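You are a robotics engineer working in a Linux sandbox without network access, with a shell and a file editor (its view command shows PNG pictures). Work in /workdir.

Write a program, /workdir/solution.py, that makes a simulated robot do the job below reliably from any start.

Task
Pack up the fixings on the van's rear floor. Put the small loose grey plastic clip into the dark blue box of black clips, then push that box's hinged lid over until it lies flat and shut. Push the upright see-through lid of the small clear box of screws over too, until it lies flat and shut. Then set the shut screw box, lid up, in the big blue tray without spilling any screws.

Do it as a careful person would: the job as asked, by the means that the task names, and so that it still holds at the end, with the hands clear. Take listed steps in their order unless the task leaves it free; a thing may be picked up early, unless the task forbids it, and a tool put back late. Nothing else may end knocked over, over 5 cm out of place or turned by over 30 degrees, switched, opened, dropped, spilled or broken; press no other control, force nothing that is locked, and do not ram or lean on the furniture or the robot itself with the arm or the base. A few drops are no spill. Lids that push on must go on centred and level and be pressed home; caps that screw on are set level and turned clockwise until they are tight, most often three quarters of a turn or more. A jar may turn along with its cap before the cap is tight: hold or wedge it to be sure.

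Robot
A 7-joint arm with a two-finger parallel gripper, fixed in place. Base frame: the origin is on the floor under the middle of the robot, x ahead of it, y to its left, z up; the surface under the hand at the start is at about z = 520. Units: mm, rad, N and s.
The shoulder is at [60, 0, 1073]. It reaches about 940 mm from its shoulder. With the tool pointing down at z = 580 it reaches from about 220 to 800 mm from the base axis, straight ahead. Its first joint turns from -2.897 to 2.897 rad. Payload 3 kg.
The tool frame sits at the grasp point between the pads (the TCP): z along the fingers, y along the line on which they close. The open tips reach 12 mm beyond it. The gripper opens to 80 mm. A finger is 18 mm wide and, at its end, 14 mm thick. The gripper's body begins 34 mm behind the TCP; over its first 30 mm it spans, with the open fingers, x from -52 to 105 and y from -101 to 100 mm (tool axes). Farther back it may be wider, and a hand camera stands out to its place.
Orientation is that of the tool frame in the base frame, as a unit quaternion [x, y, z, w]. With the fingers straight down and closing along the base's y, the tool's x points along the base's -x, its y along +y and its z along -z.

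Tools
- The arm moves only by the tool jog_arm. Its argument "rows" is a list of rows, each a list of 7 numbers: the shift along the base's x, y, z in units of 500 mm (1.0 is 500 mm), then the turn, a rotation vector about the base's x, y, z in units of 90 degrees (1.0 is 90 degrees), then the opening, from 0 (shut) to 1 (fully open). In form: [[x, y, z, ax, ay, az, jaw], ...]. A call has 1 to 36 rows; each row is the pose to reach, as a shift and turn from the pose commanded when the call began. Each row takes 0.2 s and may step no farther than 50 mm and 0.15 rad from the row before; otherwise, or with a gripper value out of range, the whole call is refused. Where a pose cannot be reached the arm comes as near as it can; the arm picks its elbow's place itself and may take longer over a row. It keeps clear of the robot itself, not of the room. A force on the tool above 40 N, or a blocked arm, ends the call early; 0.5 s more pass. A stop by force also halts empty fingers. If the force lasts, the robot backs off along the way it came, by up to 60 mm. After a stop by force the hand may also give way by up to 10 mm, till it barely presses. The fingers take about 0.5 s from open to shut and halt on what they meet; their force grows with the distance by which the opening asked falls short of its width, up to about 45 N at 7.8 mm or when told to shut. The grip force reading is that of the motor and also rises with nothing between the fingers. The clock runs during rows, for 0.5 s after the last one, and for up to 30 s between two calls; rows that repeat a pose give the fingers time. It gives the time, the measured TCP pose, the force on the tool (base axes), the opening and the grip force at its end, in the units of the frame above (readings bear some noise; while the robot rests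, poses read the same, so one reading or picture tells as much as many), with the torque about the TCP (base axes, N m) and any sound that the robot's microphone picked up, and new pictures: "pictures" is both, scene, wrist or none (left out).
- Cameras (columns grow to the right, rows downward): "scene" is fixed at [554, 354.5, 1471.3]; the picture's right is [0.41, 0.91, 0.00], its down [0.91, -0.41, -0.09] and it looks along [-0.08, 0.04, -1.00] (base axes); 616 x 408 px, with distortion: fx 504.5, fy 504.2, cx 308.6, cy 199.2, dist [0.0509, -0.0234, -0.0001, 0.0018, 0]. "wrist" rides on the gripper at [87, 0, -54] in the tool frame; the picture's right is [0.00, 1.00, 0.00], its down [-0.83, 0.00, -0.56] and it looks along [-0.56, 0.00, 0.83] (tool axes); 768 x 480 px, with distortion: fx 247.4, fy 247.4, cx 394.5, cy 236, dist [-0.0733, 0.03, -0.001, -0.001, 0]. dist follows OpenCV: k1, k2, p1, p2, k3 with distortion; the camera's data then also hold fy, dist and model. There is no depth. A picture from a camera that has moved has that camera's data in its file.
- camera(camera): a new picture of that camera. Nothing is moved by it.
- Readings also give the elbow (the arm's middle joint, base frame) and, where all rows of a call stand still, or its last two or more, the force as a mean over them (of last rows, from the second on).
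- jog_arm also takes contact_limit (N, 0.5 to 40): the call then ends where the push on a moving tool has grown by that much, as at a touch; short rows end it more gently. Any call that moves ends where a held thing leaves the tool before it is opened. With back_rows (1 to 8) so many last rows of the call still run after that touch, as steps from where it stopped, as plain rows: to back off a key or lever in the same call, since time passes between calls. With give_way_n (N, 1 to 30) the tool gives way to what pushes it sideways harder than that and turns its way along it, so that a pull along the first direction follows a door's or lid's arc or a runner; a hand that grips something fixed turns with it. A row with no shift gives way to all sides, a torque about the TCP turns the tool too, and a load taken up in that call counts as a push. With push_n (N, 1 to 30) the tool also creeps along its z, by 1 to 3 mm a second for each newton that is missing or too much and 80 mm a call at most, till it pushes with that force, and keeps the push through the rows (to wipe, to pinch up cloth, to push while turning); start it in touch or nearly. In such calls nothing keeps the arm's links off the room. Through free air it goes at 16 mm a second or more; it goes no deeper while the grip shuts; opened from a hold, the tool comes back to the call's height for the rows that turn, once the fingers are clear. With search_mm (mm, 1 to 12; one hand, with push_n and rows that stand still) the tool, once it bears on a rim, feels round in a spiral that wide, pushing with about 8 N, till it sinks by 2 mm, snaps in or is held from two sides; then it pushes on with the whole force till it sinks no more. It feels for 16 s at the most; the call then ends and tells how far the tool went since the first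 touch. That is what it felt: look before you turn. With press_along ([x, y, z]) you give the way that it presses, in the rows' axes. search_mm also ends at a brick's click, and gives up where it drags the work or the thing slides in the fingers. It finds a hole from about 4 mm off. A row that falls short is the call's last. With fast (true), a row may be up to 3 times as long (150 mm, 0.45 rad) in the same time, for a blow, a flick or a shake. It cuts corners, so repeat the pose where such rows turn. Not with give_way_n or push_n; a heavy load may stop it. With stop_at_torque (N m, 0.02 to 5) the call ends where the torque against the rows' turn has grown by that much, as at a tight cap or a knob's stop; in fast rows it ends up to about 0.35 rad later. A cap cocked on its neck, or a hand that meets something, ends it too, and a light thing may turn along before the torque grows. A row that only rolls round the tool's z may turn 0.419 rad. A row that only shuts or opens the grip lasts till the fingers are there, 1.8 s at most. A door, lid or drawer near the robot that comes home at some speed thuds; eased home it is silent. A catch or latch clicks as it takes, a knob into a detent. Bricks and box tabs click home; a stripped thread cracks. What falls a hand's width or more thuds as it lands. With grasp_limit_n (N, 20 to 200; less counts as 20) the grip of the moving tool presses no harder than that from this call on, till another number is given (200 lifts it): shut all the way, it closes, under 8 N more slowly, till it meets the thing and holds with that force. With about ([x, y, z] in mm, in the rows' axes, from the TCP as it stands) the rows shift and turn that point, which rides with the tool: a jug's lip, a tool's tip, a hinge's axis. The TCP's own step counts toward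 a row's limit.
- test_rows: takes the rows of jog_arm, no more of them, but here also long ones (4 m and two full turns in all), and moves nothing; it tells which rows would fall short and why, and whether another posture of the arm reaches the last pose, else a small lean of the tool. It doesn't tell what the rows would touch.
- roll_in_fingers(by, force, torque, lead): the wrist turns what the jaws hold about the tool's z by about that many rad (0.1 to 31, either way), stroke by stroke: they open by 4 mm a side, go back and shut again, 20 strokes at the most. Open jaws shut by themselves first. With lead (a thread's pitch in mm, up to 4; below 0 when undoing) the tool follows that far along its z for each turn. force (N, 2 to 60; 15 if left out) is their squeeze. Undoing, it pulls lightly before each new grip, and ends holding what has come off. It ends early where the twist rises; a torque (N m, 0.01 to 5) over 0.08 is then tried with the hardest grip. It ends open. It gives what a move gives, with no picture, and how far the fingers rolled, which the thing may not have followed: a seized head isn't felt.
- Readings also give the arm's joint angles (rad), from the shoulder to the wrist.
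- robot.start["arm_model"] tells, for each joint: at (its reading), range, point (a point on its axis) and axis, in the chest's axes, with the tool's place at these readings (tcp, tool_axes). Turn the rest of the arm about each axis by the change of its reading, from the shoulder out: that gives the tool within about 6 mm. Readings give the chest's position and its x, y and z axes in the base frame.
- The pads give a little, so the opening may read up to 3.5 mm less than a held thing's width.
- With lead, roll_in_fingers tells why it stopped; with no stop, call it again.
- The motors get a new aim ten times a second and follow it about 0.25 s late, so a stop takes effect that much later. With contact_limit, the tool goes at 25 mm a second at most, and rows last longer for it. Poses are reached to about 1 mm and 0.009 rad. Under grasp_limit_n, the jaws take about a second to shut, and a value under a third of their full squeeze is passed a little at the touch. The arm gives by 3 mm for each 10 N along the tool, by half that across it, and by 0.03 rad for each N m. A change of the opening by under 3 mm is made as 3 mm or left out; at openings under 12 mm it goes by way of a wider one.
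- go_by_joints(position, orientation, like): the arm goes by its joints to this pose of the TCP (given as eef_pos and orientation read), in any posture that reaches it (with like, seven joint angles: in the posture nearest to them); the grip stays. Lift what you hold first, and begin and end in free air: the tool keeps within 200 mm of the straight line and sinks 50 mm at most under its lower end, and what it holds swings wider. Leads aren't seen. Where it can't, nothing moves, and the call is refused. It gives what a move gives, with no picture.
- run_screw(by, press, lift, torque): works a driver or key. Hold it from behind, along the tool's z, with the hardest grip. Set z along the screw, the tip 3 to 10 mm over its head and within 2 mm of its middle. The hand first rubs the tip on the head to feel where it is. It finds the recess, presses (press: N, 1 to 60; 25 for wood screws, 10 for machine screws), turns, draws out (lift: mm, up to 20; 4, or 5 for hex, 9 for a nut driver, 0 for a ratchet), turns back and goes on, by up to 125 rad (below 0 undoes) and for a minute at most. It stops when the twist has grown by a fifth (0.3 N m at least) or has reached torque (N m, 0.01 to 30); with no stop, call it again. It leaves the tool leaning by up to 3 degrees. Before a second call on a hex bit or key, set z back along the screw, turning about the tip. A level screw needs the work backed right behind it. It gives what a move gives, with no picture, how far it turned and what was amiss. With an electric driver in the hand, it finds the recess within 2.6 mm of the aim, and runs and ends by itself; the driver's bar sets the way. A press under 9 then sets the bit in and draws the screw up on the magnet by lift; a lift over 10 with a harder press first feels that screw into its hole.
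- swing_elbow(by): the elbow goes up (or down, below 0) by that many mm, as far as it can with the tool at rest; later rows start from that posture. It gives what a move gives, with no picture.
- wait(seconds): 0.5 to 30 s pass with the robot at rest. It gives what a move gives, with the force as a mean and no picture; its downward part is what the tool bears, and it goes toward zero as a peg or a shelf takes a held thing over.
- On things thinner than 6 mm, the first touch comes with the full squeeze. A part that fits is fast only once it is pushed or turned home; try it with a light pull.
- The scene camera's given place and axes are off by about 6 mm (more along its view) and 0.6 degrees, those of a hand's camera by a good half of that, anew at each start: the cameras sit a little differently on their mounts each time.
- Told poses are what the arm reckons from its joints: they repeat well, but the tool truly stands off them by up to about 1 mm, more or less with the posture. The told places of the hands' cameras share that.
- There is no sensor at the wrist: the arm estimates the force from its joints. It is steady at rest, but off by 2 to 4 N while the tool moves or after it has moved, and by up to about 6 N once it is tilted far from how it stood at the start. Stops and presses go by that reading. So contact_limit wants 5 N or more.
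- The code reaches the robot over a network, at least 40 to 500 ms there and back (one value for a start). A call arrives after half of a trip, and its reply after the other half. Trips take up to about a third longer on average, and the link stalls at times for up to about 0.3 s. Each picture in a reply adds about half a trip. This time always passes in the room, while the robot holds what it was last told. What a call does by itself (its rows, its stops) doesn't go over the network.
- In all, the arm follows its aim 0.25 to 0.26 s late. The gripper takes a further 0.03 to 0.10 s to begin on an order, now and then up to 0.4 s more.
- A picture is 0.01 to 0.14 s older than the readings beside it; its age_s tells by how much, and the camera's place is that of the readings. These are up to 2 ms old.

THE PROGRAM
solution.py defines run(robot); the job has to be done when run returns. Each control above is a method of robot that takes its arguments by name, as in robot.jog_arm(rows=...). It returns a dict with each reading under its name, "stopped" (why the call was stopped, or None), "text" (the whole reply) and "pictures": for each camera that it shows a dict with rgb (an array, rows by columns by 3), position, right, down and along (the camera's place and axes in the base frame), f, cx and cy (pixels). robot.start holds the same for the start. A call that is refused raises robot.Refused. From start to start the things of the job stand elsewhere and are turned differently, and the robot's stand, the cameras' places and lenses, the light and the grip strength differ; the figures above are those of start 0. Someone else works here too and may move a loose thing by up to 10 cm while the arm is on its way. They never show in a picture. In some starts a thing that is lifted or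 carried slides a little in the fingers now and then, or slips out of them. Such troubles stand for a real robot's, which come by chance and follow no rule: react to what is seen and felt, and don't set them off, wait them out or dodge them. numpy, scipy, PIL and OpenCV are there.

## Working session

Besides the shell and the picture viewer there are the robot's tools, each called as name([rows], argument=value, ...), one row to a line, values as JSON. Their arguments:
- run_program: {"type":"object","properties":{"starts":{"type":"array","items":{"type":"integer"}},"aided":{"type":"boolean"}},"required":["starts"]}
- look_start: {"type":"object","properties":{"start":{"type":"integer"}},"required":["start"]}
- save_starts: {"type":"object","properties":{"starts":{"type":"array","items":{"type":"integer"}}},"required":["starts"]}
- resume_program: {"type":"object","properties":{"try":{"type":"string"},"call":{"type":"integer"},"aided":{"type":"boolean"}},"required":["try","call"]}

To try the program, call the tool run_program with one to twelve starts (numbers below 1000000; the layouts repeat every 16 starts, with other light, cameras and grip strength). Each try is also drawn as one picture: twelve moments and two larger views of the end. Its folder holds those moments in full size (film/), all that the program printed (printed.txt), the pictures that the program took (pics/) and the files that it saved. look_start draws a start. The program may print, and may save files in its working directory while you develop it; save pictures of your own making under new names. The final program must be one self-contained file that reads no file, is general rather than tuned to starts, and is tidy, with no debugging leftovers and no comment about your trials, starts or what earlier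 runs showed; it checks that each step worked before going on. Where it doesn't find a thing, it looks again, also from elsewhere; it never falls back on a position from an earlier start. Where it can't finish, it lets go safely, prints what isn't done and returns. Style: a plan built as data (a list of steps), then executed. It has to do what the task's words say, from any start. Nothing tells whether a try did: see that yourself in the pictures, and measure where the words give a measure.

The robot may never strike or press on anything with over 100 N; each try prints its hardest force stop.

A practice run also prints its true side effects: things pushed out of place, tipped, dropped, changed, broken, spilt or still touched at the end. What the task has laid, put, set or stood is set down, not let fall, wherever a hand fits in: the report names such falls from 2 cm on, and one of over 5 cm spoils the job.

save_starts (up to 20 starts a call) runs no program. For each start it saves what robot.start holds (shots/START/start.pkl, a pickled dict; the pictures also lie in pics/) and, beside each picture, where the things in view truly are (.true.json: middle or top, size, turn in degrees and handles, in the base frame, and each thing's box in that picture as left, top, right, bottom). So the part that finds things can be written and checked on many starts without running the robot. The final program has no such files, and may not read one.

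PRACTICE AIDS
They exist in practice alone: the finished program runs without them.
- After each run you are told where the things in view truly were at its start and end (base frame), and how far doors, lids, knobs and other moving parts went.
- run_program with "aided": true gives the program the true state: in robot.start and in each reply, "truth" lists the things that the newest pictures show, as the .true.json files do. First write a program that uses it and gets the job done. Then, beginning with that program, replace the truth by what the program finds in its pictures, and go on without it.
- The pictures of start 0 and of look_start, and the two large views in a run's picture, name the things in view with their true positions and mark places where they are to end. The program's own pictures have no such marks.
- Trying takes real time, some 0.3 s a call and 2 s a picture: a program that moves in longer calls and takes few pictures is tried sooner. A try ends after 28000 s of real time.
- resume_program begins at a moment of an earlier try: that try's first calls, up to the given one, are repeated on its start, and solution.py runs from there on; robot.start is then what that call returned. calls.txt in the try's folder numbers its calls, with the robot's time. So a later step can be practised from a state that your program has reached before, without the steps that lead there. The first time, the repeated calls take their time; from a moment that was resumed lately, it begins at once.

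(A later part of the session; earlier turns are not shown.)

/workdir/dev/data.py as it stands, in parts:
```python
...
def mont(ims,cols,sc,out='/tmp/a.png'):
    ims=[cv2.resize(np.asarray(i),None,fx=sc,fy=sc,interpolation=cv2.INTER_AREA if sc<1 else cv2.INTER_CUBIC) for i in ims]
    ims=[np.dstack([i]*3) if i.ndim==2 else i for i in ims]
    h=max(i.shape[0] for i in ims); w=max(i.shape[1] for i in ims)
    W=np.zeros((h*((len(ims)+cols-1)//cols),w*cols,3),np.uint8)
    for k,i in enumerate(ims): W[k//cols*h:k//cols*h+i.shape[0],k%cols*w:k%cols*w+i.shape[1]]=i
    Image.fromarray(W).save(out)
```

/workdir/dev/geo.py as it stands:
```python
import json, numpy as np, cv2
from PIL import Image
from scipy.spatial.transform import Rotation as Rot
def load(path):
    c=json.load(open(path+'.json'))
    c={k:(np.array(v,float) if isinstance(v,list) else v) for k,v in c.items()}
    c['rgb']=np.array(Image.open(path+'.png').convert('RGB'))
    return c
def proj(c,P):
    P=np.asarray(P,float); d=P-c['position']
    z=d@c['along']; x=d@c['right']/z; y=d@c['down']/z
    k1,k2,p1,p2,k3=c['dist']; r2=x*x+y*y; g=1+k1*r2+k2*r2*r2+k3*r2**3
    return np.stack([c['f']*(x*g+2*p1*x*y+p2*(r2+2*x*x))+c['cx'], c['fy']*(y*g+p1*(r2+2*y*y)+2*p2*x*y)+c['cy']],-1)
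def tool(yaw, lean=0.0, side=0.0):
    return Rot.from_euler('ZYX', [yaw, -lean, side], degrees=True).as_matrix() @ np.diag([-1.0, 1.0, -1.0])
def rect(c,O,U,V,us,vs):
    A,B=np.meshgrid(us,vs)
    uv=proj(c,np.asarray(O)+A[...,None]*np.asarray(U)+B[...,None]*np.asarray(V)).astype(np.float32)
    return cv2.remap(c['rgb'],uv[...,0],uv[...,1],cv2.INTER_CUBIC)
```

```bash
cd /workdir/dev; cat p5_moves.py p6_job.py; cat dbg.py; cat ed.py
```

```text
# ---------------------------------------------------------------- ways to do each move

# A way to do a move: what speaks against it, the pose from which it is looked over, and its poses.
Option = namedtuple('Option', 'cost hover path')


def tips_of(yaw, lean, ys):
    """The corners of a finger's end, from the TCP, in the base's axes."""
    return corners((-PAD, PAD), ys, (TIP,)) @ tool_axes(yaw, lean).T


def clip_grasps(scene):
    """Grips along the clip or across its ring, with the fingertips on the floor.

    The clip may lie nearer to one finger, which then draws it in as the jaws shut.
    """
    clip = scene.clip
    for turn, tilt in product(range(0, 360, 6), range(-32, 33, 4)):
        yaw, askew = clip.state[YAW] + turn, abs(turn % 180 - 90)
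        lean, across = tilt * heading(yaw), askew > 50
        edge = np.linspace((-PAD, 0, TIP), (PAD, 0, TIP), 9) @ tool_axes(yaw, lean).T
        lowest = edge[:, 2].min()
        bite = np.average(edge, axis=0, weights=np.maximum(4 + lowest - edge[:, 2], 0))
        middle = clip.to_base([-4 * across, 0, 0]) - [*bite[:2], lowest]
        extent = heading(askew) @ clip.size
        cost = (1 + 0.004 * (90 - askew) ** 2 if across else 0.004 * askew ** 2) + 0.06 * abs(tilt)
        for aside in (0, 8, -8, 16, -16, 24, -24, 30, -30):
            if extent + 4 + 2 * abs(aside) <= WIDE:
                grip = pose(middle + aside * heading(yaw + 90), yaw, lean, min(WIDE, extent + 14 + 2 * abs(aside)))
                yield Option(cost + 0.3 * abs(aside) + 0.004 * abs(grip[YAW] - scene.arm.pose[YAW]),
                             raised(grip, 40), [grip])


def clip_releases(scene):
    """Poses between the clip box's walls, with the fingertips just over the black clips."""
    box = scene.clip_box
    outward = heading(bearing(box.state))
    for turn, tilt, x, y in product(range(0, 360, 30), (0, 8, 16, 24), (0, 12, -12), (-12, 0, 12)):
        yaw, lean = box.state[YAW] + turn, tilt * outward
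        tips = tips_of(yaw, lean, (-20, 20))
        place = box.to_base([x, y, 29]) - [*tips.mean(axis=0)[:2], tips[:, 2].min()]
        low = pose(place, yaw, lean, scene.arm.width + 12)
        cost = 0.1 * (tilt + abs(x)) + 0.03 * abs(y + 12) + 0.02 * abs(wrap(turn - 90))
        yield Option(cost + 0.01 * abs(low[YAW] - scene.arm.pose[YAW]), raised(low, 45), [low])


def lid_sweeps(scene, box):
    """Ways for a fingertip to come down behind the lid and follow its arc till it is nearly shut."""
    outward = heading(bearing(box.state))
    angles = np.linspace(box.state[LID], 10, int(abs(box.state[LID] - 10) / 10) + 2)
    for flip, askew, tilt, x in product((0, 180), (0, 20, -20, 40, -40), range(0, 31, 6), (0, 15, -15, 30, -30)):
        yaw, lean = box.state[YAW] + flip + askew, tilt * outward
        rear = 1 if flip == 0 else -1
        for opening, ys in ((WIDE, rear * (WIDE / 2 + np.array([0, FINGER]))), (SHUT, (-FINGER, FINGER))):
            tips, path = tips_of(yaw, lean, ys), []
            for angle, gap in [(angles[0], 18)] + [(angle, 1.5) for angle in angles]:
                axes, hinge = box.frame(on_lid=True, state=np.r_[box.state[:LID], angle])
                own = tips @ axes
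                touching = np.average(own, axis=0, weights=np.exp((own[:, 2].min() - own[:, 2]) / 3))
                spot = np.array([x, 16 - box.lid_length, gap]) - [*touching[:2], own[:, 2].min()]
                path.append(pose(hinge + axes @ spot, yaw, lean, opening))
            cost = 0.08 * (abs(askew) + tilt) + 0.06 * abs(x) + 2 * (opening == SHUT)
            yield Option(cost + 0.004 * abs(path[0][YAW] - scene.arm.pose[YAW]), raised(path[0], 35), path)


def lid_presses(scene, box):
    """Poses of the shut fingers on the shut lid, near its free edge."""
    outward = heading(bearing(box.state))
    for turn, tilt, x in product(range(0, 360, 30), range(0, 31, 6), (0, 10, -10, 20, -20, 30, -30)):
        yaw, lean = box.state[YAW] + turn, tilt * outward
        tips = tips_of(yaw, lean, (-FINGER, FINGER))
        touching = np.average(tips, axis=0, weights=np.exp(tips[:, 2].min() - tips[:, 2]))
        spot = box.to_base(box.hinge + [x, 11 - box.lid_length, 2.0])
        down = pose(spot - [*touching[:2], tips[:, 2].min()], yaw, lean, SHUT)
        cost = 0.08 * tilt + 0.1 * abs(x) + 0.02 * abs(down[YAW] - scene.arm.pose[YAW])
        yield Option(cost, raised(down, 40), [down])


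def box_grasps(scene):
    """Grips across the screw box's width, as near to its middle and as low as can be."""
    box = scene.screw_box
    for flip, tilt, x, z in product((0, 180), range(-35, 36, 5), range(-42, 43, 6), (18, 21, 24)):
        yaw, lean = yaw_and_lean(box.frame()[0] @ turned(flip, (tilt, 0)))
        grip = pose(box.to_base([x, 0, z]), yaw, lean)
        cost = 0.05 * abs(tilt) + 0.15 * abs(x) + 0.25 * z + 0.004 * abs(grip[YAW] - scene.arm.pose[YAW])
        yield Option(cost, raised(grip, 45), [grip])


def box_set_downs(scene):
    """Ways to lift the held screw box just over the tray's rim and to stand it level on the tray's floor."""
    box, tray, here = scene.screw_box, scene.tray, scene.arm.pose
    axes, origin = box.frame()
    grip_place, grip_axes = (here[:3] - origin) @ axes, axes.T @ turned(here[YAW], here[4:6])
    for turn, x, y in product((0, 20, -20, 45, -45), (0, 30, -30), (0, 15, -15)):
        level = turned(box.state[YAW] + turn)
        foot = tray.to_base([x, y, 3])
        down = pose(foot + level @ grip_place, *yaw_and_lean(level @ grip_axes), here[OPENING])
        lifted = raised(here, max(10, FLOOR + tray.size[2] + 12 - origin[2]))
        cost = 0.04 * abs(turn) + 0.03 * (abs(x) + abs(y))
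        yield Option(cost, lifted, [raised(down, tray.size[2] + 9), down])


def choose(arm, options, gap_of, first_leg):
    """The option that is in reach and best for its cost and its clearance, which gap_of measures."""
    queue = [(option.cost, number, False, option) for number, option in enumerate(options)]
    heapq.heapify(queue)
    while queue:
        cost, number, weighed, option = heapq.heappop(queue)
        if weighed:
            if arm.can_follow(first_leg(option.hover) + option.path):
                return option
            continue
        margin = min(arm.reach_margin(q) for q in (*option.path, option.hover))
        gap = gap_of(option) if margin > 1.5 else 0
        if gap > 2.5:
            heapq.heappush(queue, (cost + 0.8 * max(0, 9 - gap) + 0.5 * max(0, 5 - margin), number, True, option))
    return None


# ---------------------------------------------------------------- the job

CLIP_WIDTHS, BOX_WIDTHS = (3.0, 31.0), (60.0, 70.0)
HARDEST_PRESS = 37.0


class Job:
    """The steps of the job, and the checks that they worked."""

    def __init__(self, robot):
        self.arm = Arm(robot)
        self.scene = Scene(self.arm)
        self.things = {thing.name: thing for thing in (self.scene.clip, *self.scene.boxes)}
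        self.latched = set()

    def from_above(self, options, solids):
        """Choose among options whose first pose is reached straight down."""
        def gap_of(option):
            return clearance([at_height(option.hover, SAFE_Z), option.path[0]], solids)
        return choose(self.arm, options, gap_of, self.arm.route)

    def approach(self, thing, plan, travel=None):
        """Hover where plan() says, and plan anew until the thing is seen to stand as the plan took it."""
        travel = travel or self.arm.travel
        for _ in range(6):
            option, planned = plan(), thing.state.copy()
            if option is None:
                raise Setback(f'the hand cannot get at the {thing.name}')
            travel(option.hover)
            if not self.scene.spot(thing):
                self.scene.locate(thing)
            if thing.moved_from(planned) < 4 and abs(thing.state[LID] - planned[LID]) < 8:
                shift = np.r_[(thing.state - planned)[:2], np.zeros(5)]
                if min(self.arm.reach_margin(q + shift) for q in option.path) < 0.5:
                    shift[:] = 0
                if np.linalg.norm(self.arm.pose[:3] - option.hover[:3]) > 10:
                    travel(option.hover)
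                return [q + shift for q in option.path]
        raise Setback(f'the {thing.name} does not stay where it is')

    def find_things(self):
        scene = self.scene
        if scene.tray.state is None:
            scene.find_tray()
        view = scene.look()
        for box in scene.boxes:
            if not scene.spot_box(box, view):
                scene.locate(box)

    def things_are_found(self):
        return all(thing.state is not None for thing in (self.scene.tray, *self.scene.boxes))

    def pick_clip(self):
        arm, scene = self.arm, self.scene
        grip, = self.approach(scene.clip, lambda: self.from_above(clip_grasps(scene), scene.solids()))
        arm.creep(raised(grip, 20), raised(grip, 7))
        if arm.feel_down(grip[2]) > 3:
            raise Setback('a finger came down on something')
        arm.move(raised(arm.pose, 0.7))
        arm.grip(20)
        arm.move(raised(arm.pose, 12), step=6)
        self.check_hold(scene.clip, CLIP_WIDTHS)

    def carry_clip(self, goal):
        """Take the clip to goal by the lowest way that is clear."""
        arm = self.arm
        for level in np.arange(goal[2], SAFE_Z + 15, 15):
            way = [at_height(q, level) for q in (arm.pose, goal)] + [goal]
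            if clearance([opened(q, arm.width) for q in way[:2]], self.scene.solids()) > 14 and arm.can_follow(way):
                break
        arm.go(*[opened(q, SHUT) for q in way], step=25)
        self.check_hold(self.scene.clip, CLIP_WIDTHS)

    def check_hold(self, thing, widths):
        if not self.arm.is_holding(*widths):
            raise Setback(f'the {thing.name} is not between the fingers')

    def stow_clip(self):
        arm, scene, box = self.arm, self.scene, self.scene.clip_box
        scene.locate(scene.clip)
        if box.holds(scene.clip.state[:3]):
            return
        self.pick_clip()
        low, = self.approach(box, lambda: self.from_above(clip_releases(scene), scene.solids(box) + box.walls(3)
                                                          + [box.lid()]), self.carry_clip)
        arm.creep(opened(raised(low, 30), SHUT), opened(low, SHUT))
        self.check_hold(scene.clip, CLIP_WIDTHS)
        arm.release(low[OPENING])
        scene.clip.state = box.state.copy()
        arm.go(raised(arm.pose, 40), step=15)

    def clip_is_in_box(self):
        scene, box = self.scene, self.scene.clip_box
        for _, view in zip(range(3), scene.views_of(box.state[:3], box.state[YAW] + 90, 30, but=[box])):
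            scene.spot_box(box, view)
            if scene.spot_clip(view, box.state[:3], 220):
                return False
            if scene.shows_clip_in_box(view):
                return True
        return box.holds(scene.clip.state[:3])

    def sweep_lid(self, box):
        arm, scene = self.arm, self.scene

        def gap_of(option):
            down = clearance([at_height(option.hover, SAFE_Z), option.path[0]], scene.solids())
            return down if down < 1 else min(down, clearance(option.path, scene.solids(box) + [box.body()]))

        path = self.approach(box, lambda: choose(arm, lid_sweeps(scene, box), gap_of, arm.route))
        arm.creep(*path)
        box.state[LID] = 5
        arm.go(raised(arm.pose, 40), step=20)

    def press_lid(self, box):
        arm, scene = self.arm, self.scene
        down, = self.approach(box, lambda: self.from_above(lid_presses(scene, box), scene.solids(box)))
        if box.state[LID] > 25:
            raise Setback(f'the lid of the {box.name} still stands open')
        clicks = arm.clicks
        arm.creep(raised(down, 22), raised(down, 9))
        unloaded = arm.force[2]
        arm.feel_down(down[2] + 3)
        while arm.clicks == clicks and arm.force[2] - unloaded < HARDEST_PRESS and arm.pose[2] > down[2] - 12:
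            if not arm.move(raised(arm.pose, -1.5)):
                break
        if arm.clicks == clicks:
            arm.move(raised(arm.pose, 35), step=10)
            arm.creep(raised(down, 8))
            home = abs(arm.feel_down(down[2])) < 1.8
        if arm.clicks > clicks or home:
            self.latched.add(box.name)
            box.state[LID] = 0
        arm.go(raised(arm.pose, 45), step=15)

    def shut_lid(self, box):
        self.latched.discard(box.name)
        self.scene.locate(box)
        if box.state[LID] > 15:
            self.sweep_lid(box)
        self.press_lid(box)

    def lid_is_shut(self, box):
        self.scene.locate(box)
        return box.name in self.latched and box.state[LID] < LID_SHUT

    def set_in_tray(self, box):
        arm, scene = self.arm, self.scene
        if not self.lid_is_shut(box):
            self.shut_lid(box)
            if not self.lid_is_shut(box):
                raise Setback(f'the lid of the {box.name} is not shut')
        if self.stands_in_tray(box):
            return

        def gap_of(option):
            grip = option.path[0]
            gap = clearance([at_height(grip, SAFE_Z), grip], scene.solids(box))
            return min(gap, distance(from_tool(BODY_SKIN, grip), [box.body(), box.lid()]))

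        grip, = self.approach(box, lambda: choose(arm, box_grasps(scene), gap_of, arm.route))
        arm.creep(raised(grip, 32), grip)
        arm.grip(40)
        self.check_hold(box, BOX_WIDTHS)
        load = to_tool(box.to_base(skin((-52, -33, 0), (52, 33, 32), 10)), arm.pose)
        solids = scene.solids(box)
        option = choose(arm, box_set_downs(scene),
                        lambda option: clearance([opened(q, WIDE) for q in (option.hover, *option.path)], solids, load),
                        lambda q: [q])
        if option is None:
            raise Setback(f'there is no free way for the {box.name} to the tray')
        over, down = option.path
        arm.go(option.hover, step=10)
        arm.go(over, step=12)
        if arm.feel_down(down[2]) > 25 or not arm.is_holding(*BOX_WIDTHS):
            raise Setback(f'the {box.name} did not come down well')
        arm.release(WIDE)
        box.state[:3] = from_tool(load, arm.pose).mean(axis=0)
        arm.go(raised(arm.pose, 50), step=12)

    def stands_in_tray(self, box):
        return self.scene.tray.holds(solid_corners(box.body()), margin=4)

    def is_in_tray(self, box):
        return self.lid_is_shut(box) and self.stands_in_tray(box)

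    def clear_hand(self):
        self.arm.go(opened(at_height(self.arm.pose, SAFE_Z + 60), WIDE))

    def hand_is_clear(self):
        return clearance([self.arm.pose], self.scene.solids()) > 50

    def let_go(self):
        """Set down whatever is held, open the fingers and draw the hand up."""
        arm = self.arm
        if arm.is_holding():
            arm.feel_down(FLOOR + TIP)
            arm.release(min(WIDE, arm.width + 14))
        arm.gripping = False
        arm.move(at_height(arm.pose, max(arm.pose[2], SAFE_Z)), step=15)


Step = namedtuple('Step', 'text act check things tries')

PLAN = [
    Step('find the tray and the boxes', Job.find_things, Job.things_are_found, (), 2),
    Step('put the clip into the clip box', Job.stow_clip, Job.clip_is_in_box, (), 8),
    Step("shut the clip box's lid", Job.shut_lid, Job.lid_is_shut, ('clip box',), 4),
    Step("shut the screw box's lid", Job.shut_lid, Job.lid_is_shut, ('screw box',), 4),
    Step('set the screw box in the tray', Job.set_in_tray, Job.is_in_tray, ('screw box',), 6),
    Step('take the hand away', Job.clear_hand, Job.hand_is_clear, (), 2),
]


def carry_out(job, step):
    """Try the step until its check passes; returns whether it did."""
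    things = [job.things[name] for name in step.things]
    for _ in range(step.tries):
        try:
            step.act(job, *things)
            if step.check(job, *things):
                return True
            raise Setback('the check failed')
        except (Setback, job.arm.robot.Refused) as why:
            print(f'Setback at "{step.text}": {why}')
            job.let_go()
    return False


def run(robot):
    job = Job(robot)
    for number, step in enumerate(PLAN):
        if not carry_out(job, step):
            print('Not done: ' + '; '.join(left.text for left in PLAN[number:]))
            return
        print(f'Done: {step.text}')


# ---- development wrapper
import time as _time
_run = run
def run(robot):
    np.set_printoptions(precision=1, suppress=True, linewidth=200)
    log = open('log.txt', 'w'); T = {}
    def say(*a):
        print(*a, file=log); log.flush()
    globals()['say'] = say
    def truth(r):
        for t in r.get('truth', []) or []:
            n = t['name']
            if n in ('curtain clip', 'clip box', 'screw box'):
                new = (t['centre'], t['yaw'], t['tilt'])
            elif n.endswith('lid'): new = t['now']
            else: continue
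            if n not in T or (abs(T[n] - new) > .5 if n.endswith('lid') else np.linalg.norm(np.subtract(T[n][0], new[0])) > 1.5 or abs(T[n][2] - new[2]) > 1):
                say('      TRUTH', n, new)
                T[n] = new
    truth(robot.start)
    class R:
        start = robot.start; Refused = robot.Refused; n = 0
        def __getattr__(s, name):
            def call(**kw):
                r = getattr(robot, name)(**kw); R.n += 1
                if name == 'jog_arm':
                    say(f"  {R.n} t{r['clock']:.0f} jog{len(kw['rows'])}", {k[:7]: v for k, v in kw.items() if k != 'rows'} or '', np.array(r['eef_pos']), 'F', np.array(r['ft_force']), 'w', r['grip_width'], (r['stopped'] or '').replace('the force on the tool changed by as much as was asked','TOUCH').split('; the commanded')[0][:150], r.get('heard') or '')
                elif name == 'test_rows':
                    if 'every row is in reach' not in r['text']: say(f'  {R.n} test', r['text'][:200])
                else: say(f'  {R.n} {name}', kw)
                truth(r)
                return r
            return call
    def wrapm(cls, name, show):
        f = getattr(cls, name)
        def g(*a, **k):
            t0 = _time.process_time(); r = f(*a, **k); say('   ', name, show(a, r), f'({_time.process_time() - t0:.1f}s)'); return r
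        setattr(cls, name, g)
    wrapm(Scene, 'spot_box', lambda a, r: (a[1].name, r, a[1].state))
    wrapm(Scene, 'spot_clip', lambda a, r: (r, a[0].clip.state))
    wrapm(Scene, 'shows_clip_in_box', lambda a, r: r)
    wrapm(Scene, 'find_tray', lambda a, r: (a[0].tray.state, a[0].mount))
    G = globals(); _choose = G['choose']; _print = print
    def choose2(arm, options, gap_of, leg):
        t0 = _time.process_time(); o = _choose(arm, options, gap_of, leg)
        say('    choose', getattr(options, '__name__', ''), None if o is None else (round(o.cost, 1), o.path[0], round(gap_of(o), 1), round(min(arm.reach_margin(q) for q in o.path), 1)), f'({_time.process_time() - t0:.1f}s)')
        return o
    G['choose'] = choose2
    def print2(*a, **k):
        if 'file' in k: return _print(*a, **k)
        say('##', *a)
        if not str(a[0]).startswith('Done'): _print(*a)
    G['print'] = print2
    _run(R())
def sub(f,a,b,n=1):
    s=open(f).read(); assert s.count(a)==n,(f,a,s.count(a)); open(f,'w').write(s.replace(a,b))
def between(f,a,b,new):
    s=open(f).read(); i=s.index(a); j=s.index(b,i); open(f,'w').write(s[:i]+new+s[j:])
```

```bash
cd /workdir; ls runs | tail -20; cat dev/rep.py dev/seg.py; grep -l "left the tool" runs/01*/log.txt; cat runs/013_start27/log.txt | cut -c1-220 | head -220
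```

```text
009_start24
009_start25
010_start0
011_start1
011_start17
011_start2
011_start23
011_start26
011_start27
011_start28
011_start4
012_start4
013_start17
013_start23
013_start26
013_start27
013_start28
013_start29
013_start30
013_start31
import sys,glob,re
for d in sorted(glob.glob(f'/workdir/runs/{sys.argv[1]}_start*'),key=lambda d:int(d.split('start')[1])):
    try: L=open(d+'/log.txt').read().split('\n')
    except FileNotFoundError: continue
    done=sum(l.startswith('## Done') for l in L); t=[re.search(r' t(\d+) ',l) for l in L]; t=[m.group(1) for m in t if m]
    F=[]
    for i,l in enumerate(L):
        if l.endswith('click'):
            p=[x for x in L[:i] if ' jog' in x][-1]; F.append(re.search(r'F \[(.*?)\]',p).group(1).split()[-1])
    w=[re.search(r' w (\S+)',l).group(1) for l in L if 'grasp_l' in l]
    print(d.split('/')[-1],'done',done,'t',t[-1],'clickF',F,'w',w,'tests failed',sum(' test ' in l for l in L))
    for l in L:
        if l.startswith('##') and not l.startswith('## Done'): print('     ',l[:210])
import sys,re
d,a,b=sys.argv[1:4]; L=open(f'/workdir/runs/{d}/log.txt').read().replace('np.float64','').split('\n'); on=False
for l in L:
    if not on and re.search(a,l): on=True
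    elif on and re.search(b,l): print(l[:100]); break
    if on and not re.search(r"camera \{|spot_box \('\w+ box', False",l): print(re.sub(r' +',' ',l.replace('array','').replace('stopped in ',''))[:150])
runs/013_start17/log.txt
runs/013_start26/log.txt
runs/013_start27/log.txt
      TRUTH curtain clip ([617.0, 476.0, 523.0], -45.0, 0)
      TRUTH clip box ([665.0, 354.0, 543.0], -45.0, 0)
      TRUTH clip box lid 110.0
      TRUTH screw box lid 90.0
      TRUTH screw box ([545.0, 591.0, 535.0], 12.0, 0)
  1 camera {'camera': 'scene'}
  2 t5 jog22  [416.5 357.6 805.9] F [1.4 0.2 0. ] w 80.0  
  3 t7 jog7  [397.1 462.9 790. ] F [-0.3  0.7  0. ] w 80.0  
  4 camera {'camera': 'wrist'}
  5 t12 jog22  [405.7 459.1 789.9] F [0.8 0.8 0.1] w 80.0  
  6 t13 jog1  [405.5 459.2 789.7] F [1.1 1.2 0.1] w 80.0  
  7 camera {'camera': 'wrist'}
    find_tray (array([403.1, 458.7, 520. , 135.2,   0. ,   0. ,   0. ]), array([ 0.2,  0.4, -0.4, -0.2, -0. , -0. ])) (0.4s)
  8 camera {'camera': 'wrist'}
    spot_box ('clip box', True, array([665.7, 353.7, 520. , 315.4,   0. ,   0. , 109.7])) (0.3s)
    spot_box ('screw box', True, array([543.7, 589.2, 520. ,  11.7,   0. ,   0. ,  90.9])) (0.3s)
## Done: find the tray and the boxes
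  10 t17 jog9  [628.3 498.5 699.7] F [ 0.2 -0.3 -0.2] w 80.0  
  11 camera {'camera': 'wrist'}
    spot_box ('clip box', True, array([666.1, 353.5, 520. , 315. ,   0. ,   0. , 110. ])) (0.0s)
    spot_box ('screw box', True, array([544.8, 589.6, 520. ,  12.3,   0. ,   0. ,  90. ])) (0.0s)
    spot_clip (True, array([617.7, 475.4, 520. ,  45. ,   0. ,   0. ,   0. ])) (0.6s)
    choose clip_grasps (np.float64(2.6), array([619.3, 474.6, 534.4, -27. ,  14.3,  -7.3,  43.1]), np.float64(10.7), np.float64(2.1)) (0.3s)
  13 t22 jog16  [619.7 474.7 574.8] F [-0.9  0.4 -0.7] w 42.6  
  14 camera {'camera': 'wrist'}
    spot_clip (True, array([618.7, 474.4, 520. ,  36. ,   0. ,   0. ,   0. ])) (0.5s)
  15 t25 jog10 {'contact': 12} [620.7 474.2 542.2] F [-0.6  0.5  0.5] w 42.6  
  16 t28 jog14 {'contact': 5} [620.8 474.5 534.5] F [-0.4 -0.6  0.2] w 42.5 stopped in row 11: TOUCH 
  17 t29 jog1  [620.7 474.  535. ] F [-0.1 -0.3 -1.1] w 42.6  
  18 t31 jog4 {'grasp_l': 20} [620.7 473.9 534.9] F [-0.2 -0.3 -1.2] w 25.7  
  19 t32 jog2  [620.2 474.2 546.6] F [ 0.1  0.6 -0.4] w 25.7  
      TRUTH curtain clip ([616.0, 475.0, 535.0], -44.0, 0)
    choose clip_releases (np.float64(0.7), array([657.7, 345.1, 561.3,  45. ,   0. ,   0. ,  37.7]), np.float64(7.6), np.float64(43.5)) (0.1s)
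  22 t36 jog14  [657.7 345.  606.6] F [ 0.3  0.2 -0.2] w 25.7  
      TRUTH curtain clip ([653.0, 340.0, 596.0], 28.0, 16)
  23 camera {'camera': 'wrist'}
    spot_box ('clip box', True, array([664.6, 353.3, 520. , 315.2,   0. ,   0. ,  -2.1])) (0.4s)
    choose clip_releases None (0.2s)
## Setback at "put the clip into the clip box": the hand cannot get at the clip box
  24 t41 jog22 {'contact': 5} [658.1 345.3 584.7] F [ 0.2 -1.  -0.4] w 25.7  
      TRUTH curtain clip ([654.0, 340.0, 574.0], 28.0, 16)
  25 t46 jog22 {'contact': 5} [658.2 345.1 563.7] F [ 0.2 -0.1  0.5] w 25.7  
      TRUTH curtain clip ([654.0, 340.0, 553.0], 28.0, 16)
  26 t49 jog22 {'contact': 5} [659.1 345.4 556.4] F [0.3 1.2 0.4] w 25.6 stopped in row 12: TOUCH 
      TRUTH curtain clip ([655.0, 341.0, 546.0], 28.0, 15)
  27 t51 jog22 {'contact': 5} [658.6 345.5 556.2] F [-0.1  0.  -0.4] w 25.6 stopped in row 4: TOUCH 
  28 t52 jog4  [658.2 344.8 556.3] F [ 0.6 -0.7  0.4] w 39.6  
      TRUTH curtain clip ([654.0, 338.0, 529.0], 36.0, 0)
  29 t55 jog10  [657.5 344.2 694.3] F [-0.6  0.5 -1. ] w 39.6  
  31 t57 jog6  [644.8 501.5 700.1] F [-0.6  0.5 -0.6] w 79.6  
  32 camera {'camera': 'wrist'}
    spot_box ('clip box', True, array([665.5, 353.4, 520. , 315.2,   0. ,   0. , 110.1])) (0.4s)
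    spot_box ('screw box', True, array([544.9, 589.5, 520. ,  12.2,   0. ,   0. ,  89.7])) (0.0s)
    spot_clip (False, array([618.7, 474.4, 520. ,  36. ,   0. ,   0. ,   0. ])) (0.6s)
    spot_clip (False, array([618.7, 474.4, 520. ,  36. ,   0. ,   0. ,   0. ])) (1.7s)
    shows_clip_in_box True (0.0s)
  34 t62 jog6  [706.4 393.8 700.2] F [ 0.4 -0.3 -0.1] w 79.6  
  35 camera {'camera': 'wrist'}
    spot_box ('clip box', True, array([664.8, 353.1, 520. , 315.2,   0. ,   0. , 110.3])) (0.0s)
    spot_clip (False, array([665.5, 353.4, 520. , 315.2,   0. ,   0. , 110.1])) (1.3s)
    shows_clip_in_box True (0.0s)
## Done: put the clip into the clip box
  37 t65 jog4  [662.1 350.9 699.8] F [ 0.4  0.4 -0.6] w 79.6  
  38 camera {'camera': 'wrist'}
    spot_box ('clip box', True, array([665.8, 354. , 520. , 315.2,   0. ,   0. , 109. ])) (0.0s)
    spot_box ('screw box', True, array([544.4, 588.7, 520. ,  12.3,   0. ,   0. ,  88.6])) (0.0s)
    choose lid_sweeps (np.float64(0.4), array([699.8, 388.3, 647.8, -44.8,   0. ,   0. ,  80. ]), np.float64(9.7), np.float64(23.8)) (0.4s)
  40 t69 jog14  [700.6 388.8 683.5] F [0.6 0.3 0.5] w 79.6  
  41 camera {'camera': 'wrist'}
    spot_box ('clip box', True, array([665.5, 352.8, 520. , 315. ,   0. ,   0. , 110.2])) (0.0s)
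  42 t74 jog22 {'contact': 12} [669.3 356.3 656.9] F [0.6 1.  0.1] w 79.6  
      TRUTH clip box lid 86.8
  43 t79 jog22 {'contact': 12} [624.1 310.6 624.8] F [-0.3  0.6  1.9] w 79.6  
      TRUTH clip box lid 32.6
  44 t82 jog10 {'contact': 12} [612.8 298.6 594.9] F [-0.3  1.1  0.1] w 79.6  
      TRUTH clip box lid 8.6
  45 t83 jog2  [611.1 298.1 634.7] F [-0.4 -1.2 -0.1] w 79.6  
    choose lid_presses (np.float64(0.0), array([638.8, 326. , 581.5, -45. ,   0. ,   0. ,   0. ]), np.float64(78.5), np.float64(75.9)) (0.0s)
  47 t84 jog5  [639.9 326.7 622.2] F [-0.6 -0.3 -0.2] w 49.9  
  48 camera {'camera': 'wrist'}
    spot_box ('clip box', False, array([665.5, 352.8, 520. , 315. ,   0. ,   0. ,   5. ])) (0.3s)
  50 t89 jog16  [663.2 350.7 699. ] F [-0.3 -0.9 -0.4] w 79.9  
  51 camera {'camera': 'wrist'}
    spot_box ('clip box', True, array([664.5, 353.1, 520. , 315.1,   0. ,   0. ,   8.8])) (0.0s)
    spot_box ('screw box', True, array([544.3, 588.6, 520. ,  12.3,   0. ,   0. ,  88.6])) (0.0s)
  52 t93 jog16  [639.5 326.2 622.5] F [0.6 1.1 0.4] w 0.0  
  53 t95 jog9 {'contact': 12} [636.9 325.4 589.9] F [-0.6  0.3 -0.8] w 0.0  
      TRUTH clip box lid 4.5
  54 t97 jog12 {'contact': 5} [637.6 325.8 586.1] F [-0.7  0.1  1.6] w 0.0 stopped in row 7: TOUCH 
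      TRUTH clip box lid 2.5
  55 t99 jog8 {'contact': 5} [637.8 325.8 586. ] F [-0.1  0.4  2.4] w 0.0 stopped in row 5: TOUCH 
  56 t100 jog1  [637.8 325.8 585.6] F [-0.2  0.9  4.9] w 0.0  
  57 t100 jog1  [637.9 325.9 585.3] F [-0.5  1.5  6.7] w 0.0  
      TRUTH clip box lid 1.9
  58 t101 jog1  [637.9 325.9 584.8] F [-2.   0.1  9.6] w 0.0  
  59 t102 jog1  [637.3 325.6 582.3] F [-2.9 -1.7  8.8] w 0.0  click
      TRUTH clip box lid -0.0
  60 t103 jog3  [636.8 325.1 623.8] F [-0.4 -0.1 -0.3] w 0.0  
  62 t107 jog16  [662.9 351.  700.6] F [0.6 0.7 0.3] w 80.0  
  63 camera {'camera': 'wrist'}
    spot_box ('clip box', True, array([664.9, 353. , 520. , 315.2,   0. ,   0. ,   0.2])) (0.0s)
    spot_box ('screw box', True, array([544.5, 588.4, 520. ,  12.4,   0. ,   0. ,  88.3])) (0.0s)
## Done: shut the clip box's lid
  65 t110 jog10  [545.1 586.2 700. ] F [ 0.2 -0.4  0.6] w 80.0  
  66 camera {'camera': 'wrist'}
    spot_box ('screw box', True, array([544.6, 589.4, 520. ,  12.3,   0. ,   0. ,  90. ])) (0.0s)
    spot_box ('clip box', False, array([664.9, 353. , 520. , 315.2,   0. ,   0. ,   0.2])) (0.0s)
    choose lid_sweeps (np.float64(0.8), array([541.1, 600.6, 612.8, 192.3,   4.1,   4.4,  80. ]), np.float64(12.1), np.float64(8.2)) (0.4s)
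  68 t114 jog15  [541.  599.8 648. ] F [1.  0.  0.8] w 80.0  
  69 camera {'camera': 'wrist'}
    spot_box ('screw box', True, array([544.9, 589.5, 520. ,  12.2,   0. ,   0. ,  90.7])) (0.0s)
  70 t119 jog22 {'contact': 12} [551.9 559.1 606.5] F [ 0.1  0.  -0.1] w 80.0  
      TRUTH screw box lid 58.3
  71 t123 jog16 {'contact': 12} [558.7 531.  572.4] F [ 0.   0.  -0.5] w 80.0  
      TRUTH screw box lid 8.8
  72 t124 jog2  [558.7 531.  612.5] F [ 0.7 -0.5  0.4] w 80.0  
    choose lid_presses (np.float64(1.0), array([553.5, 579.8, 568.3, 192.2,   8.1,   8.8,   0. ]), np.float64(37.5), np.float64(9.5)) (0.0s)
  74 t126 jog8  [554.2 579.7 608.8] F [-0.5 -0.1  0.2] w 45.0  
  75 camera {'camera': 'wrist'}
    spot_box ('screw box', True, array([543.9, 590.1, 520. ,  12. ,   0. ,   0. ,   7.1])) (0.0s)
  76 t129 jog9 {'contact': 12} [552.  580.9 576.9] F [ 0.2 -1.6 -0.6] w 0.0  
  77 t132 jog12 {'contact': 5} [553.4 581.4 570.9] F [0.9 0.2 1.1] w 0.0 stopped in row 11: TOUCH 
      TRUTH screw box lid 3.3
  78 t132 jog1  [552.3 580.6 570.2] F [-2.4 -1.4  4.9] w 0.0  
  79 t133 jog1  [552.8 580.9 570. ] F [-2.8 -1.   6.1] w 0.0  
  80 t134 jog1  [553.  581.1 569.5] F [-1.4 -0.9  7.2] w 0.0  
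  81 t135 jog1  [553.1 581.2 569.1] F [-2.  -2.1  9.1] w 0.0  
  82 t136 jog1  [553.1 581.3 568.8] F [-3.1 -3.2 12.8] w 0.0  
      TRUTH screw box lid 2.6
  83 t136 jog1  [553.5 581.8 568.7] F [-3.3 -3.8 14.1] w 0.0  
  84 t137 jog1  [553.9 582.  568.2] F [-4.  -4.1 17.7] w 0.0  
  85 t138 jog1  [554.8 583.  568. ] F [-4.6 -4.3 18.7] w 0.0  
      TRUTH screw box ([547.0, 593.0, 535.0], 12.0, 0)
  86 t139 jog1  [555.1 583.  566.5] F [-2.2 -4.1 17.8] w 0.0  click
      TRUTH screw box lid -0.0
  87 t140 jog3  [552.2 580.  601.1] F [-0.3  0.  -1.1] w 0.0  
      TRUTH screw box ([544.0, 591.0, 535.0], 12.0, 0)
  89 t144 jog17  [544.3 587.9 699.9] F [-0.2  0.4  0.9] w 80.0  
  90 camera {'camera': 'wrist'}
    spot_box ('screw box', True, array([544.1, 590.1, 520. ,  12.1,   0. ,   0. ,   2.8])) (0.0s)
    spot_box ('clip box', False, array([664.9, 353. , 520. , 315.2,   0. ,   0. ,   0.2])) (0.0s)
## Done: shut the screw box's lid
  92 camera {'camera': 'wrist'}
    spot_box ('screw box', True, array([544.1, 590.1, 520. ,  12.1,   0. ,   0. ,   3.2])) (0.0s)
    spot_box ('clip box', False, array([664.9, 353. , 520. , 315.2,   0. ,   0. ,   0.2])) (0.0s)
    choose box_grasps (np.float64(8.5), array([538.2, 588.9, 544. , 192.1,  24.4,   5.2,  80. ]), np.float64(9.1), np.float64(5.0)) (0.2s)
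  94 t149 jog17  [538.4 588.3 589.4] F [-0.1 -0.5 -0.8] w 80.0  
  95 camera {'camera': 'wrist'}
    spot_box ('screw box', True, array([544.4, 590.2, 520. ,  12. ,   0. ,   0. ,   2.9])) (0.0s)
  96 t152 jog12 {'contact': 12} [538.9 589.1 544.1] F [-0.7 -1.1 -1.5] w 80.0  
  97 t154 jog4 {'grasp_l': 40} [539.  589.  544.2] F [-0.1 -1.1 -0.3] w 66.0  
    choose box_set_downs (0.0, array([397.7, 457.5, 586.2, 192.1,  24.6,   5.5,   0. ]), np.float64(12.0), np.float64(136.8)) (0.0s)
  99 t155 jog5  [538.3 589.  586.7] F [-0.2 -0.8 -2.5] w 66.0  
      TRUTH screw box ([544.0, 590.0, 578.0], 12.0, 0)
  100 t157 jog17  [486.6 541.2 593.1] F [-0.2 -2.   4.2] w 0.0 stopped in row 8: the held thing left the tool 
      TRUTH screw box lid 3.0
      TRUTH screw box ([489.0, 578.0, 552.0], 10.0, 20)
## Setback at "set the screw box in the tray": the arm was stopped (stopped in row 8: the held thing left the tool; the commanded pose is now the measured one)
  101 t159 jog7  [486.  540.  692.6] F [-1.1 -0.9 -1.5] w 0.0  
      TRUTH screw box ([487.0, 580.0, 551.0], 10.0, 16)
  103 t163 jog15  [544.7 587.1 699.2] F [-0.1 -1.   0.9] w 80.0  
  104 camera {'camera': 'wrist'}
    spot_box ('screw box', True, array([488.4, 588.3, 520. ,   4.8,   0. ,   0. ,   9.4])) (0.4s)
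    spot_box ('clip box', False, array([664.9, 353. , 520. , 315.2,   0. ,   0. ,   0.2])) (0.0s)
  106 t165 jog4  [488.8 586.  700.1] F [0.6 0.6 0.5] w 80.0  
  107 camera {'camera': 'wrist'}
    spot_box ('screw box', True, array([487.8, 588. , 520. ,   4.9,   0. ,   0. ,  10.2])) (0.4s)
    spot_box ('clip box', False, array([664.9, 353. , 520. , 315.2,   0. ,   0. ,   0.2])) (0.0s)
    choose lid_presses (np.float64(0.0), array([489.7, 565.4, 565.3,  94.9,   0. ,   0. ,   0. ]), np.float64(17.2), np.float64(27.8)) (0.0s)
  109 t167 jog5  [490.2 566.2 606. ] F [0.7 1.3 1.2] w 0.0  
  110 camera {'camera': 'wrist'}
    spot_box ('screw box', False, array([487.8, 588. , 520. ,   4.9,   0. ,   0. ,  10.2])) (0.5s)
  112 t170 jog5  [487.5 583.8 699.5] F [-0.9 -0.1  0.1] w 80.0  
  113 camera {'camera': 'wrist'}
    spot_box ('screw box', True, array([488.3, 588.3, 520. ,   4.8,   0. ,   0. ,  10.2])) (0.4s)
    spot_box ('clip box', False, array([664.9, 353. , 520. , 315.2,   0. ,   0. ,   0.2])) (0.0s)
  114 t172 jog5  [490.4 566.5 605.8] F [-0.5 -0.3  0.5] w 0.0  
  115 t174 jog9 {'contact': 12} [491.7 565.3 588.8] F [ 1.2 -0.2  3.4] w 0.0 stopped in row 8: TOUCH 
      TRUTH screw box ([487.0, 584.0, 551.0], 9.0, 18)
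## Setback at "set the screw box in the tray": the arm was stopped (stopped in row 8: the force on the tool changed by as much as was asked; the commanded pose now lies on the row's line, as far along as the tool got)
  116 t176 jog8  [490.  564.1 693.3] F [ 0.3  0.  -0.1] w 0.0  
      TRUTH screw box ([489.0, 598.0, 535.0], 20.0, 0)
  118 t177 jog3  [488.4 586.  700.2] F [ 0.  -0.1 -0.2] w 80.0  
  119 camera {'camera': 'wrist'}
    spot_box ('screw box', True, array([488.8, 596.6, 520. ,  20.6,   0. ,   0. ,   6.3])) (0.0s)
    spot_box ('clip box', False, array([664.9, 353. , 520. , 315.2,   0. ,   0. ,   0.2])) (0.0s)
  121 t179 jog5  [490.2 593.8 699.9] F [0.4 0.4 0.2] w 80.0  
  122 camera {'camera': 'wrist'}
    spot_box ('screw box', True, array([489.1, 596.5, 520. ,  20.7,   0. ,   0. ,   6.4])) (0.0s)
    spot_box ('clip box', False, array([664.9, 353. , 520. , 315.2,   0. ,   0. ,   0.2])) (0.1s)
    choose lid_presses (np.float64(0.0), array([497.1, 575.3, 565.3, 110.7,   0. ,   0. ,   0. ]), np.float64(29.4), np.float64(16.9)) (0.0s)
  124 t181 jog5  [497.1 575.1 605.6] F [ 0.1 -0.7 -0.1] w 0.0  
  125 camera {'camera': 'wrist'}
    spot_box ('screw box', True, array([488.7, 596.4, 520. ,  20.7,   0. ,   0. ,   5.6])) (0.0s)
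  126 t184 jog9 {'contact': 12} [496.9 575.2 574.5] F [ 0.9 -0.2  0.7] w 0.0  
  127 t187 jog13 {'contact': 5} [497.3 576.1 569.1] F [-0.2 -0.7  2. ] w 0.0 stopped in row 10: TOUCH 
  128 t187 jog1  [497.1 575.7 568.9] F [-0.9 -0.4  3.8] w 0.0  
  129 t188 jog1  [497.7 575.9 568.6] F [ 0.4 -1.1  6.2] w 0.0  
  130 t189 jog1  [497.6 576.  568.4] F [-0.3 -1.8  8.1] w 0.0  
  131 t190 jog1  [497.5 576.1 567.8] F [-1.4 -2.  10.2] w 0.0  
  132 t190 jog1  [498.3 577.  567.5] F [-1.3 -2.5 13.1] w 0.0  
      TRUTH screw box lid 2.3
  133 t191 jog1  [497.9 576.6 565.1] F [ 0.4 -1.7 12. ] w 0.0  click
      TRUTH screw box lid -0.0
  134 t192 jog3  [496.7 574.5 604.1] F [-0.1 -0.5  0.2] w 0.0  
  136 t194 jog5  [489.3 594.5 700.7] F [ 1.  -0.4  0.7] w 80.0  
  137 camera {'camera': 'wrist'}
    spot_box ('screw box', True, array([489.1, 597.1, 520. ,  20.7,   0. ,   0. ,   3.5])) (0.0s)
    spot_box ('clip box', False, array([664.9, 353. , 520. , 315.2,   0. ,   0. ,   0.2])) (0.1s)
    choose box_grasps (np.float64(5.4), array([489.1, 597.1, 538. ,  20.7,   9.4,   3.5,  80. ]), np.float64(10.6), np.float64(9.3)) (0.1s)
  139 t199 jog17  [489.  596.4 582.5] F [ 0.2 -0.5 -1. ] w 80.0  
  140 camera {'camera': 'wrist'}
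    spot_box ('screw box', True, array([488.6, 598.2, 520. ,  20.6,   0. ,   0. ,   2.5])) (0.0s)
  141 t202 jog12 {'contact': 12} [488.9 598.5 538. ] F [-0.1 -1.9  0. ] w 80.0  
  142 t204 jog4 {'grasp_l': 40} [488.8 598.4 537.8] F [-0.2 -1.7  2.6] w 66.0  
    choose box_set_downs (0.0, array([403.4, 458.9, 579.8,  20.6,   9.2,   3.7,   0. ]), np.float64(12.0), np.float64(131.1)) (0.0s)
  144 t205 jog5  [488.8 598.5 579.8] F [-0.1 -0.4 -1.6] w 66.0  
      TRUTH screw box ([489.0, 599.0, 577.0], 21.0, 0)
  145 t209 jog14  [403.5 458.8 580.3] F [ 0.4 -1.4 -3.1] w 66.0  
      TRUTH screw box ([404.0, 459.0, 577.0], 21.0, 0)
```

```bash
cd /workdir; ls runs/013_start27/pics | head -40; grep -n "TRUTH curtain" runs/013_start31/log.txt | head -5; python dev/seg.py 013_start17 'grasp_l' 'Setback' ; python dev/seg.py 013_start26 'grasp_l' 'Setback'; cat dev/lib.py; cat dev/data.py | head -40
```

```text
000_scene.json
000_scene.png
000_wrist.json
000_wrist.png
001_scene.json
001_scene.png
005_wrist.json
005_wrist.png
009_wrist.json
009_wrist.png
010_wrist.json
010_wrist.png
013_wrist.json
013_wrist.png
017_wrist.json
017_wrist.png
028_wrist.json
028_wrist.png
041_wrist.json
041_wrist.png
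045_wrist.json
045_wrist.png
048_wrist.json
048_wrist.png
052_wrist.json
052_wrist.png
061_wrist.json
061_wrist.png
065_wrist.json
065_wrist.png
080_wrist.json
080_wrist.png
083_wrist.json
083_wrist.png
087_wrist.json
087_wrist.png
094_wrist.json
094_wrist.png
111_wrist.json
111_wrist.png
1:      TRUTH curtain clip ([617.0, 476.0, 523.0], -45.0, 0)
24:      TRUTH curtain clip ([563.0, 496.0, 523.0], -43.0, 0)
26:      TRUTH curtain clip ([560.0, 497.0, 523.0], -43.0, 0)
28:      TRUTH curtain clip ([550.0, 501.0, 523.0], -44.0, 0)
42:      TRUTH curtain clip ([549.0, 501.0, 535.0], -46.0, 0)
 18 t30 jog4 {'grasp_l': 20} [773.8 -1.7 534. ] F [-1.2 -0.9 -0.5] w 24.6 
 19 t30 jog2 [774.2 -1.6 545.6] F [-1.2 -1.4 -1.5] w 24.6 
 TRUTH curtain clip ([774.0, 0.0, 535.0], -90.0, 0)
 choose clip_releases ((0.9), ([ 709.9, -120.1, 561.3, 0.1, 0. , -0. , 36.6]), (7.8), (68.8)) (0.1s)
 22 t35 jog18 [ 709.6 -120.3 629. ] F [ 0.2 -1.1 -1.4] w 4.8 row 17: the held thing left the tool 
 TRUTH curtain clip ([725.0, -103.0, 537.0], -17.0, 93)
## Setback at "put the clip into the clip box": the arm was stopped (stopped in row 17: the held thi
 18 t33 jog4 {'grasp_l': 20} [654.2 441.6 536. ] F [ 1. 0. -0.6] w 24.9 
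 19 t34 jog2 [653.7 441.6 547.8] F [ 1.3 -0.7 -0.7] w 24.9 
 TRUTH curtain clip ([652.0, 441.0, 535.0], -45.0, 0)
 choose clip_releases ((1.1), ([693. , 310.7, 561.3, 44.9, 0. , 0. , 36.9]), (7.7), (30.5)) (0.1s)
 22 t39 jog22 [693.8 310.6 606.6] F [ 0.4 0.7 -0.9] w 4.1 row 22: the held thing left the tool thud
 TRUTH curtain clip ([686.0, 347.0, 528.0], -105.0, 11)
## Setback at "put the clip into the clip box": the arm was stopped (stopped in row 22: the held thi
import re
src=''.join(open('/workdir/dev/'+f).read() for f in sorted(__import__('os').listdir('/workdir/dev')) if re.match(r'p\d_.*\.py',f))
exec(compile(src,'solution','exec'))
import glob, json
from geo import *
def dataset(s, run='009'):
    d=f'/workdir/runs/{run}_start{s}'
    log=json.load(open(d+'/log.json')); fs=sorted(glob.glob(d+'/pics/*_wrist.png'))
    out={}
    for l,f in zip(log,fs):
        l['wrist']=load(f[:-4]); l['file']=f
        try: l['scene']=load(f[:-9]+'scene')
        except FileNotFoundError: pass
        out[l['tag']]=l
    return out
def mont(ims,cols,sc,out='/tmp/a.png'):
    ims=[cv2.resize(np.asarray(i),None,fx=sc,fy=sc,interpolation=cv2.INTER_AREA if sc<1 else cv2.INTER_CUBIC) for i in ims]
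    ims=[np.dstack([i]*3) if i.ndim==2 else i for i in ims]
    h=max(i.shape[0] for i in ims); w=max(i.shape[1] for i in ims)
    W=np.zeros((h*((len(ims)+cols-1)//cols),w*cols,3),np.uint8)
    for k,i in enumerate(ims): W[k//cols*h:k//cols*h+i.shape[0],k%cols*w:k%cols*w+i.shape[1]]=i
    Image.fromarray(W).save(out)
```

```bash
cd /workdir/dev; rm -f /tmp/a.png; python - <<'E'
from data import *
d='/workdir/runs/013_start27/pics/'
mont([Image.open(d+f+'_wrist.png').convert('RGB') for f in ('017','048','094','111')],2,0.8)
E
sed -n 14,30p ../runs/013_start31/log.txt | cut -c1-170; cat geo.py | head -30
```

```text
    spot_box ('clip box', True, array([665.2, 354.4, 520. , 315.4,   0. ,   0. , 109.2])) (0.3s)
    spot_box ('screw box', True, array([544.6, 590.5, 520. ,  11.5,   0. ,   0. ,  90.6])) (0.3s)
## Done: find the tray and the boxes
  9 t17 jog9  [630.  498.9 699.7] F [-0.1  2.4  0.6] w 80.0  
  10 camera {'camera': 'wrist'}
    spot_box ('clip box', True, array([665.5, 355. , 520. , 315. ,   0. ,   0. , 110. ])) (0.0s)
    spot_box ('screw box', True, array([545.6, 591.5, 520. ,  12. ,   0. ,   0. ,  90.2])) (0.0s)
    spot_clip (True, array([617.9, 477.5, 520. ,  45. ,   0. ,   0. ,   0. ])) (0.6s)
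    choose clip_grasps (np.float64(2.8), array([619.5, 476.7, 534.8, -27. ,  17.8,  -9.1,  43.1]), np.float64(7.7), np.float64(1.9)) (0.4s)
  12 t22 jog16  [618.3 477.1 575.1] F [-0.4  1.8  1.3] w 42.9  
      TRUTH curtain clip ([563.0, 496.0, 523.0], -43.0, 0)
  13 camera {'camera': 'wrist'}
      TRUTH curtain clip ([560.0, 497.0, 523.0], -43.0, 0)
    spot_clip (True, array([562.9, 496.5, 520. ,  42. ,   0. ,   0. ,   0. ])) (0.6s)
      TRUTH curtain clip ([550.0, 501.0, 523.0], -44.0, 0)
    choose clip_grasps (np.float64(1.3), array([559.9, 493.8, 532.3,  42. ,   0. ,   0. ,  28. ]), np.float64(16.3), np.float64(17.7)) (0.2s)
  15 t28 jog17  [559.9 493.9 571.2] F [-0.3  0.2  1.4] w 29.8  
import json, numpy as np, cv2
from PIL import Image
from scipy.spatial.transform import Rotation as Rot
def load(path):
    c=json.load(open(path+'.json'))
    c={k:(np.array(v,float) if isinstance(v,list) else v) for k,v in c.items()}
    c['rgb']=np.array(Image.open(path+'.png').convert('RGB'))
    return c
def proj(c,P):
    P=np.asarray(P,float); d=P-c['position']
    z=d@c['along']; x=d@c['right']/z; y=d@c['down']/z
    k1,k2,p1,p2,k3=c['dist']; r2=x*x+y*y; g=1+k1*r2+k2*r2*r2+k3*r2**3
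    return np.stack([c['f']*(x*g+2*p1*x*y+p2*(r2+2*x*x))+c['cx'], c['fy']*(y*g+p1*(r2+2*y*y)+2*p2*x*y)+c['cy']],-1)
def tool(yaw, lean=0.0, side=0.0):
    return Rot.from_euler('ZYX', [yaw, -lean, side], degrees=True).as_matrix() @ np.diag([-1.0, 1.0, -1.0])
def rect(c,O,U,V,us,vs):
    A,B=np.meshgrid(us,vs)
    uv=proj(c,np.asarray(O)+A[...,None]*np.asarray(U)+B[...,None]*np.asarray(V)).astype(np.float32)
    return cv2.remap(c['rgb'],uv[...,0],uv[...,1],cv2.INTER_CUBIC)
```

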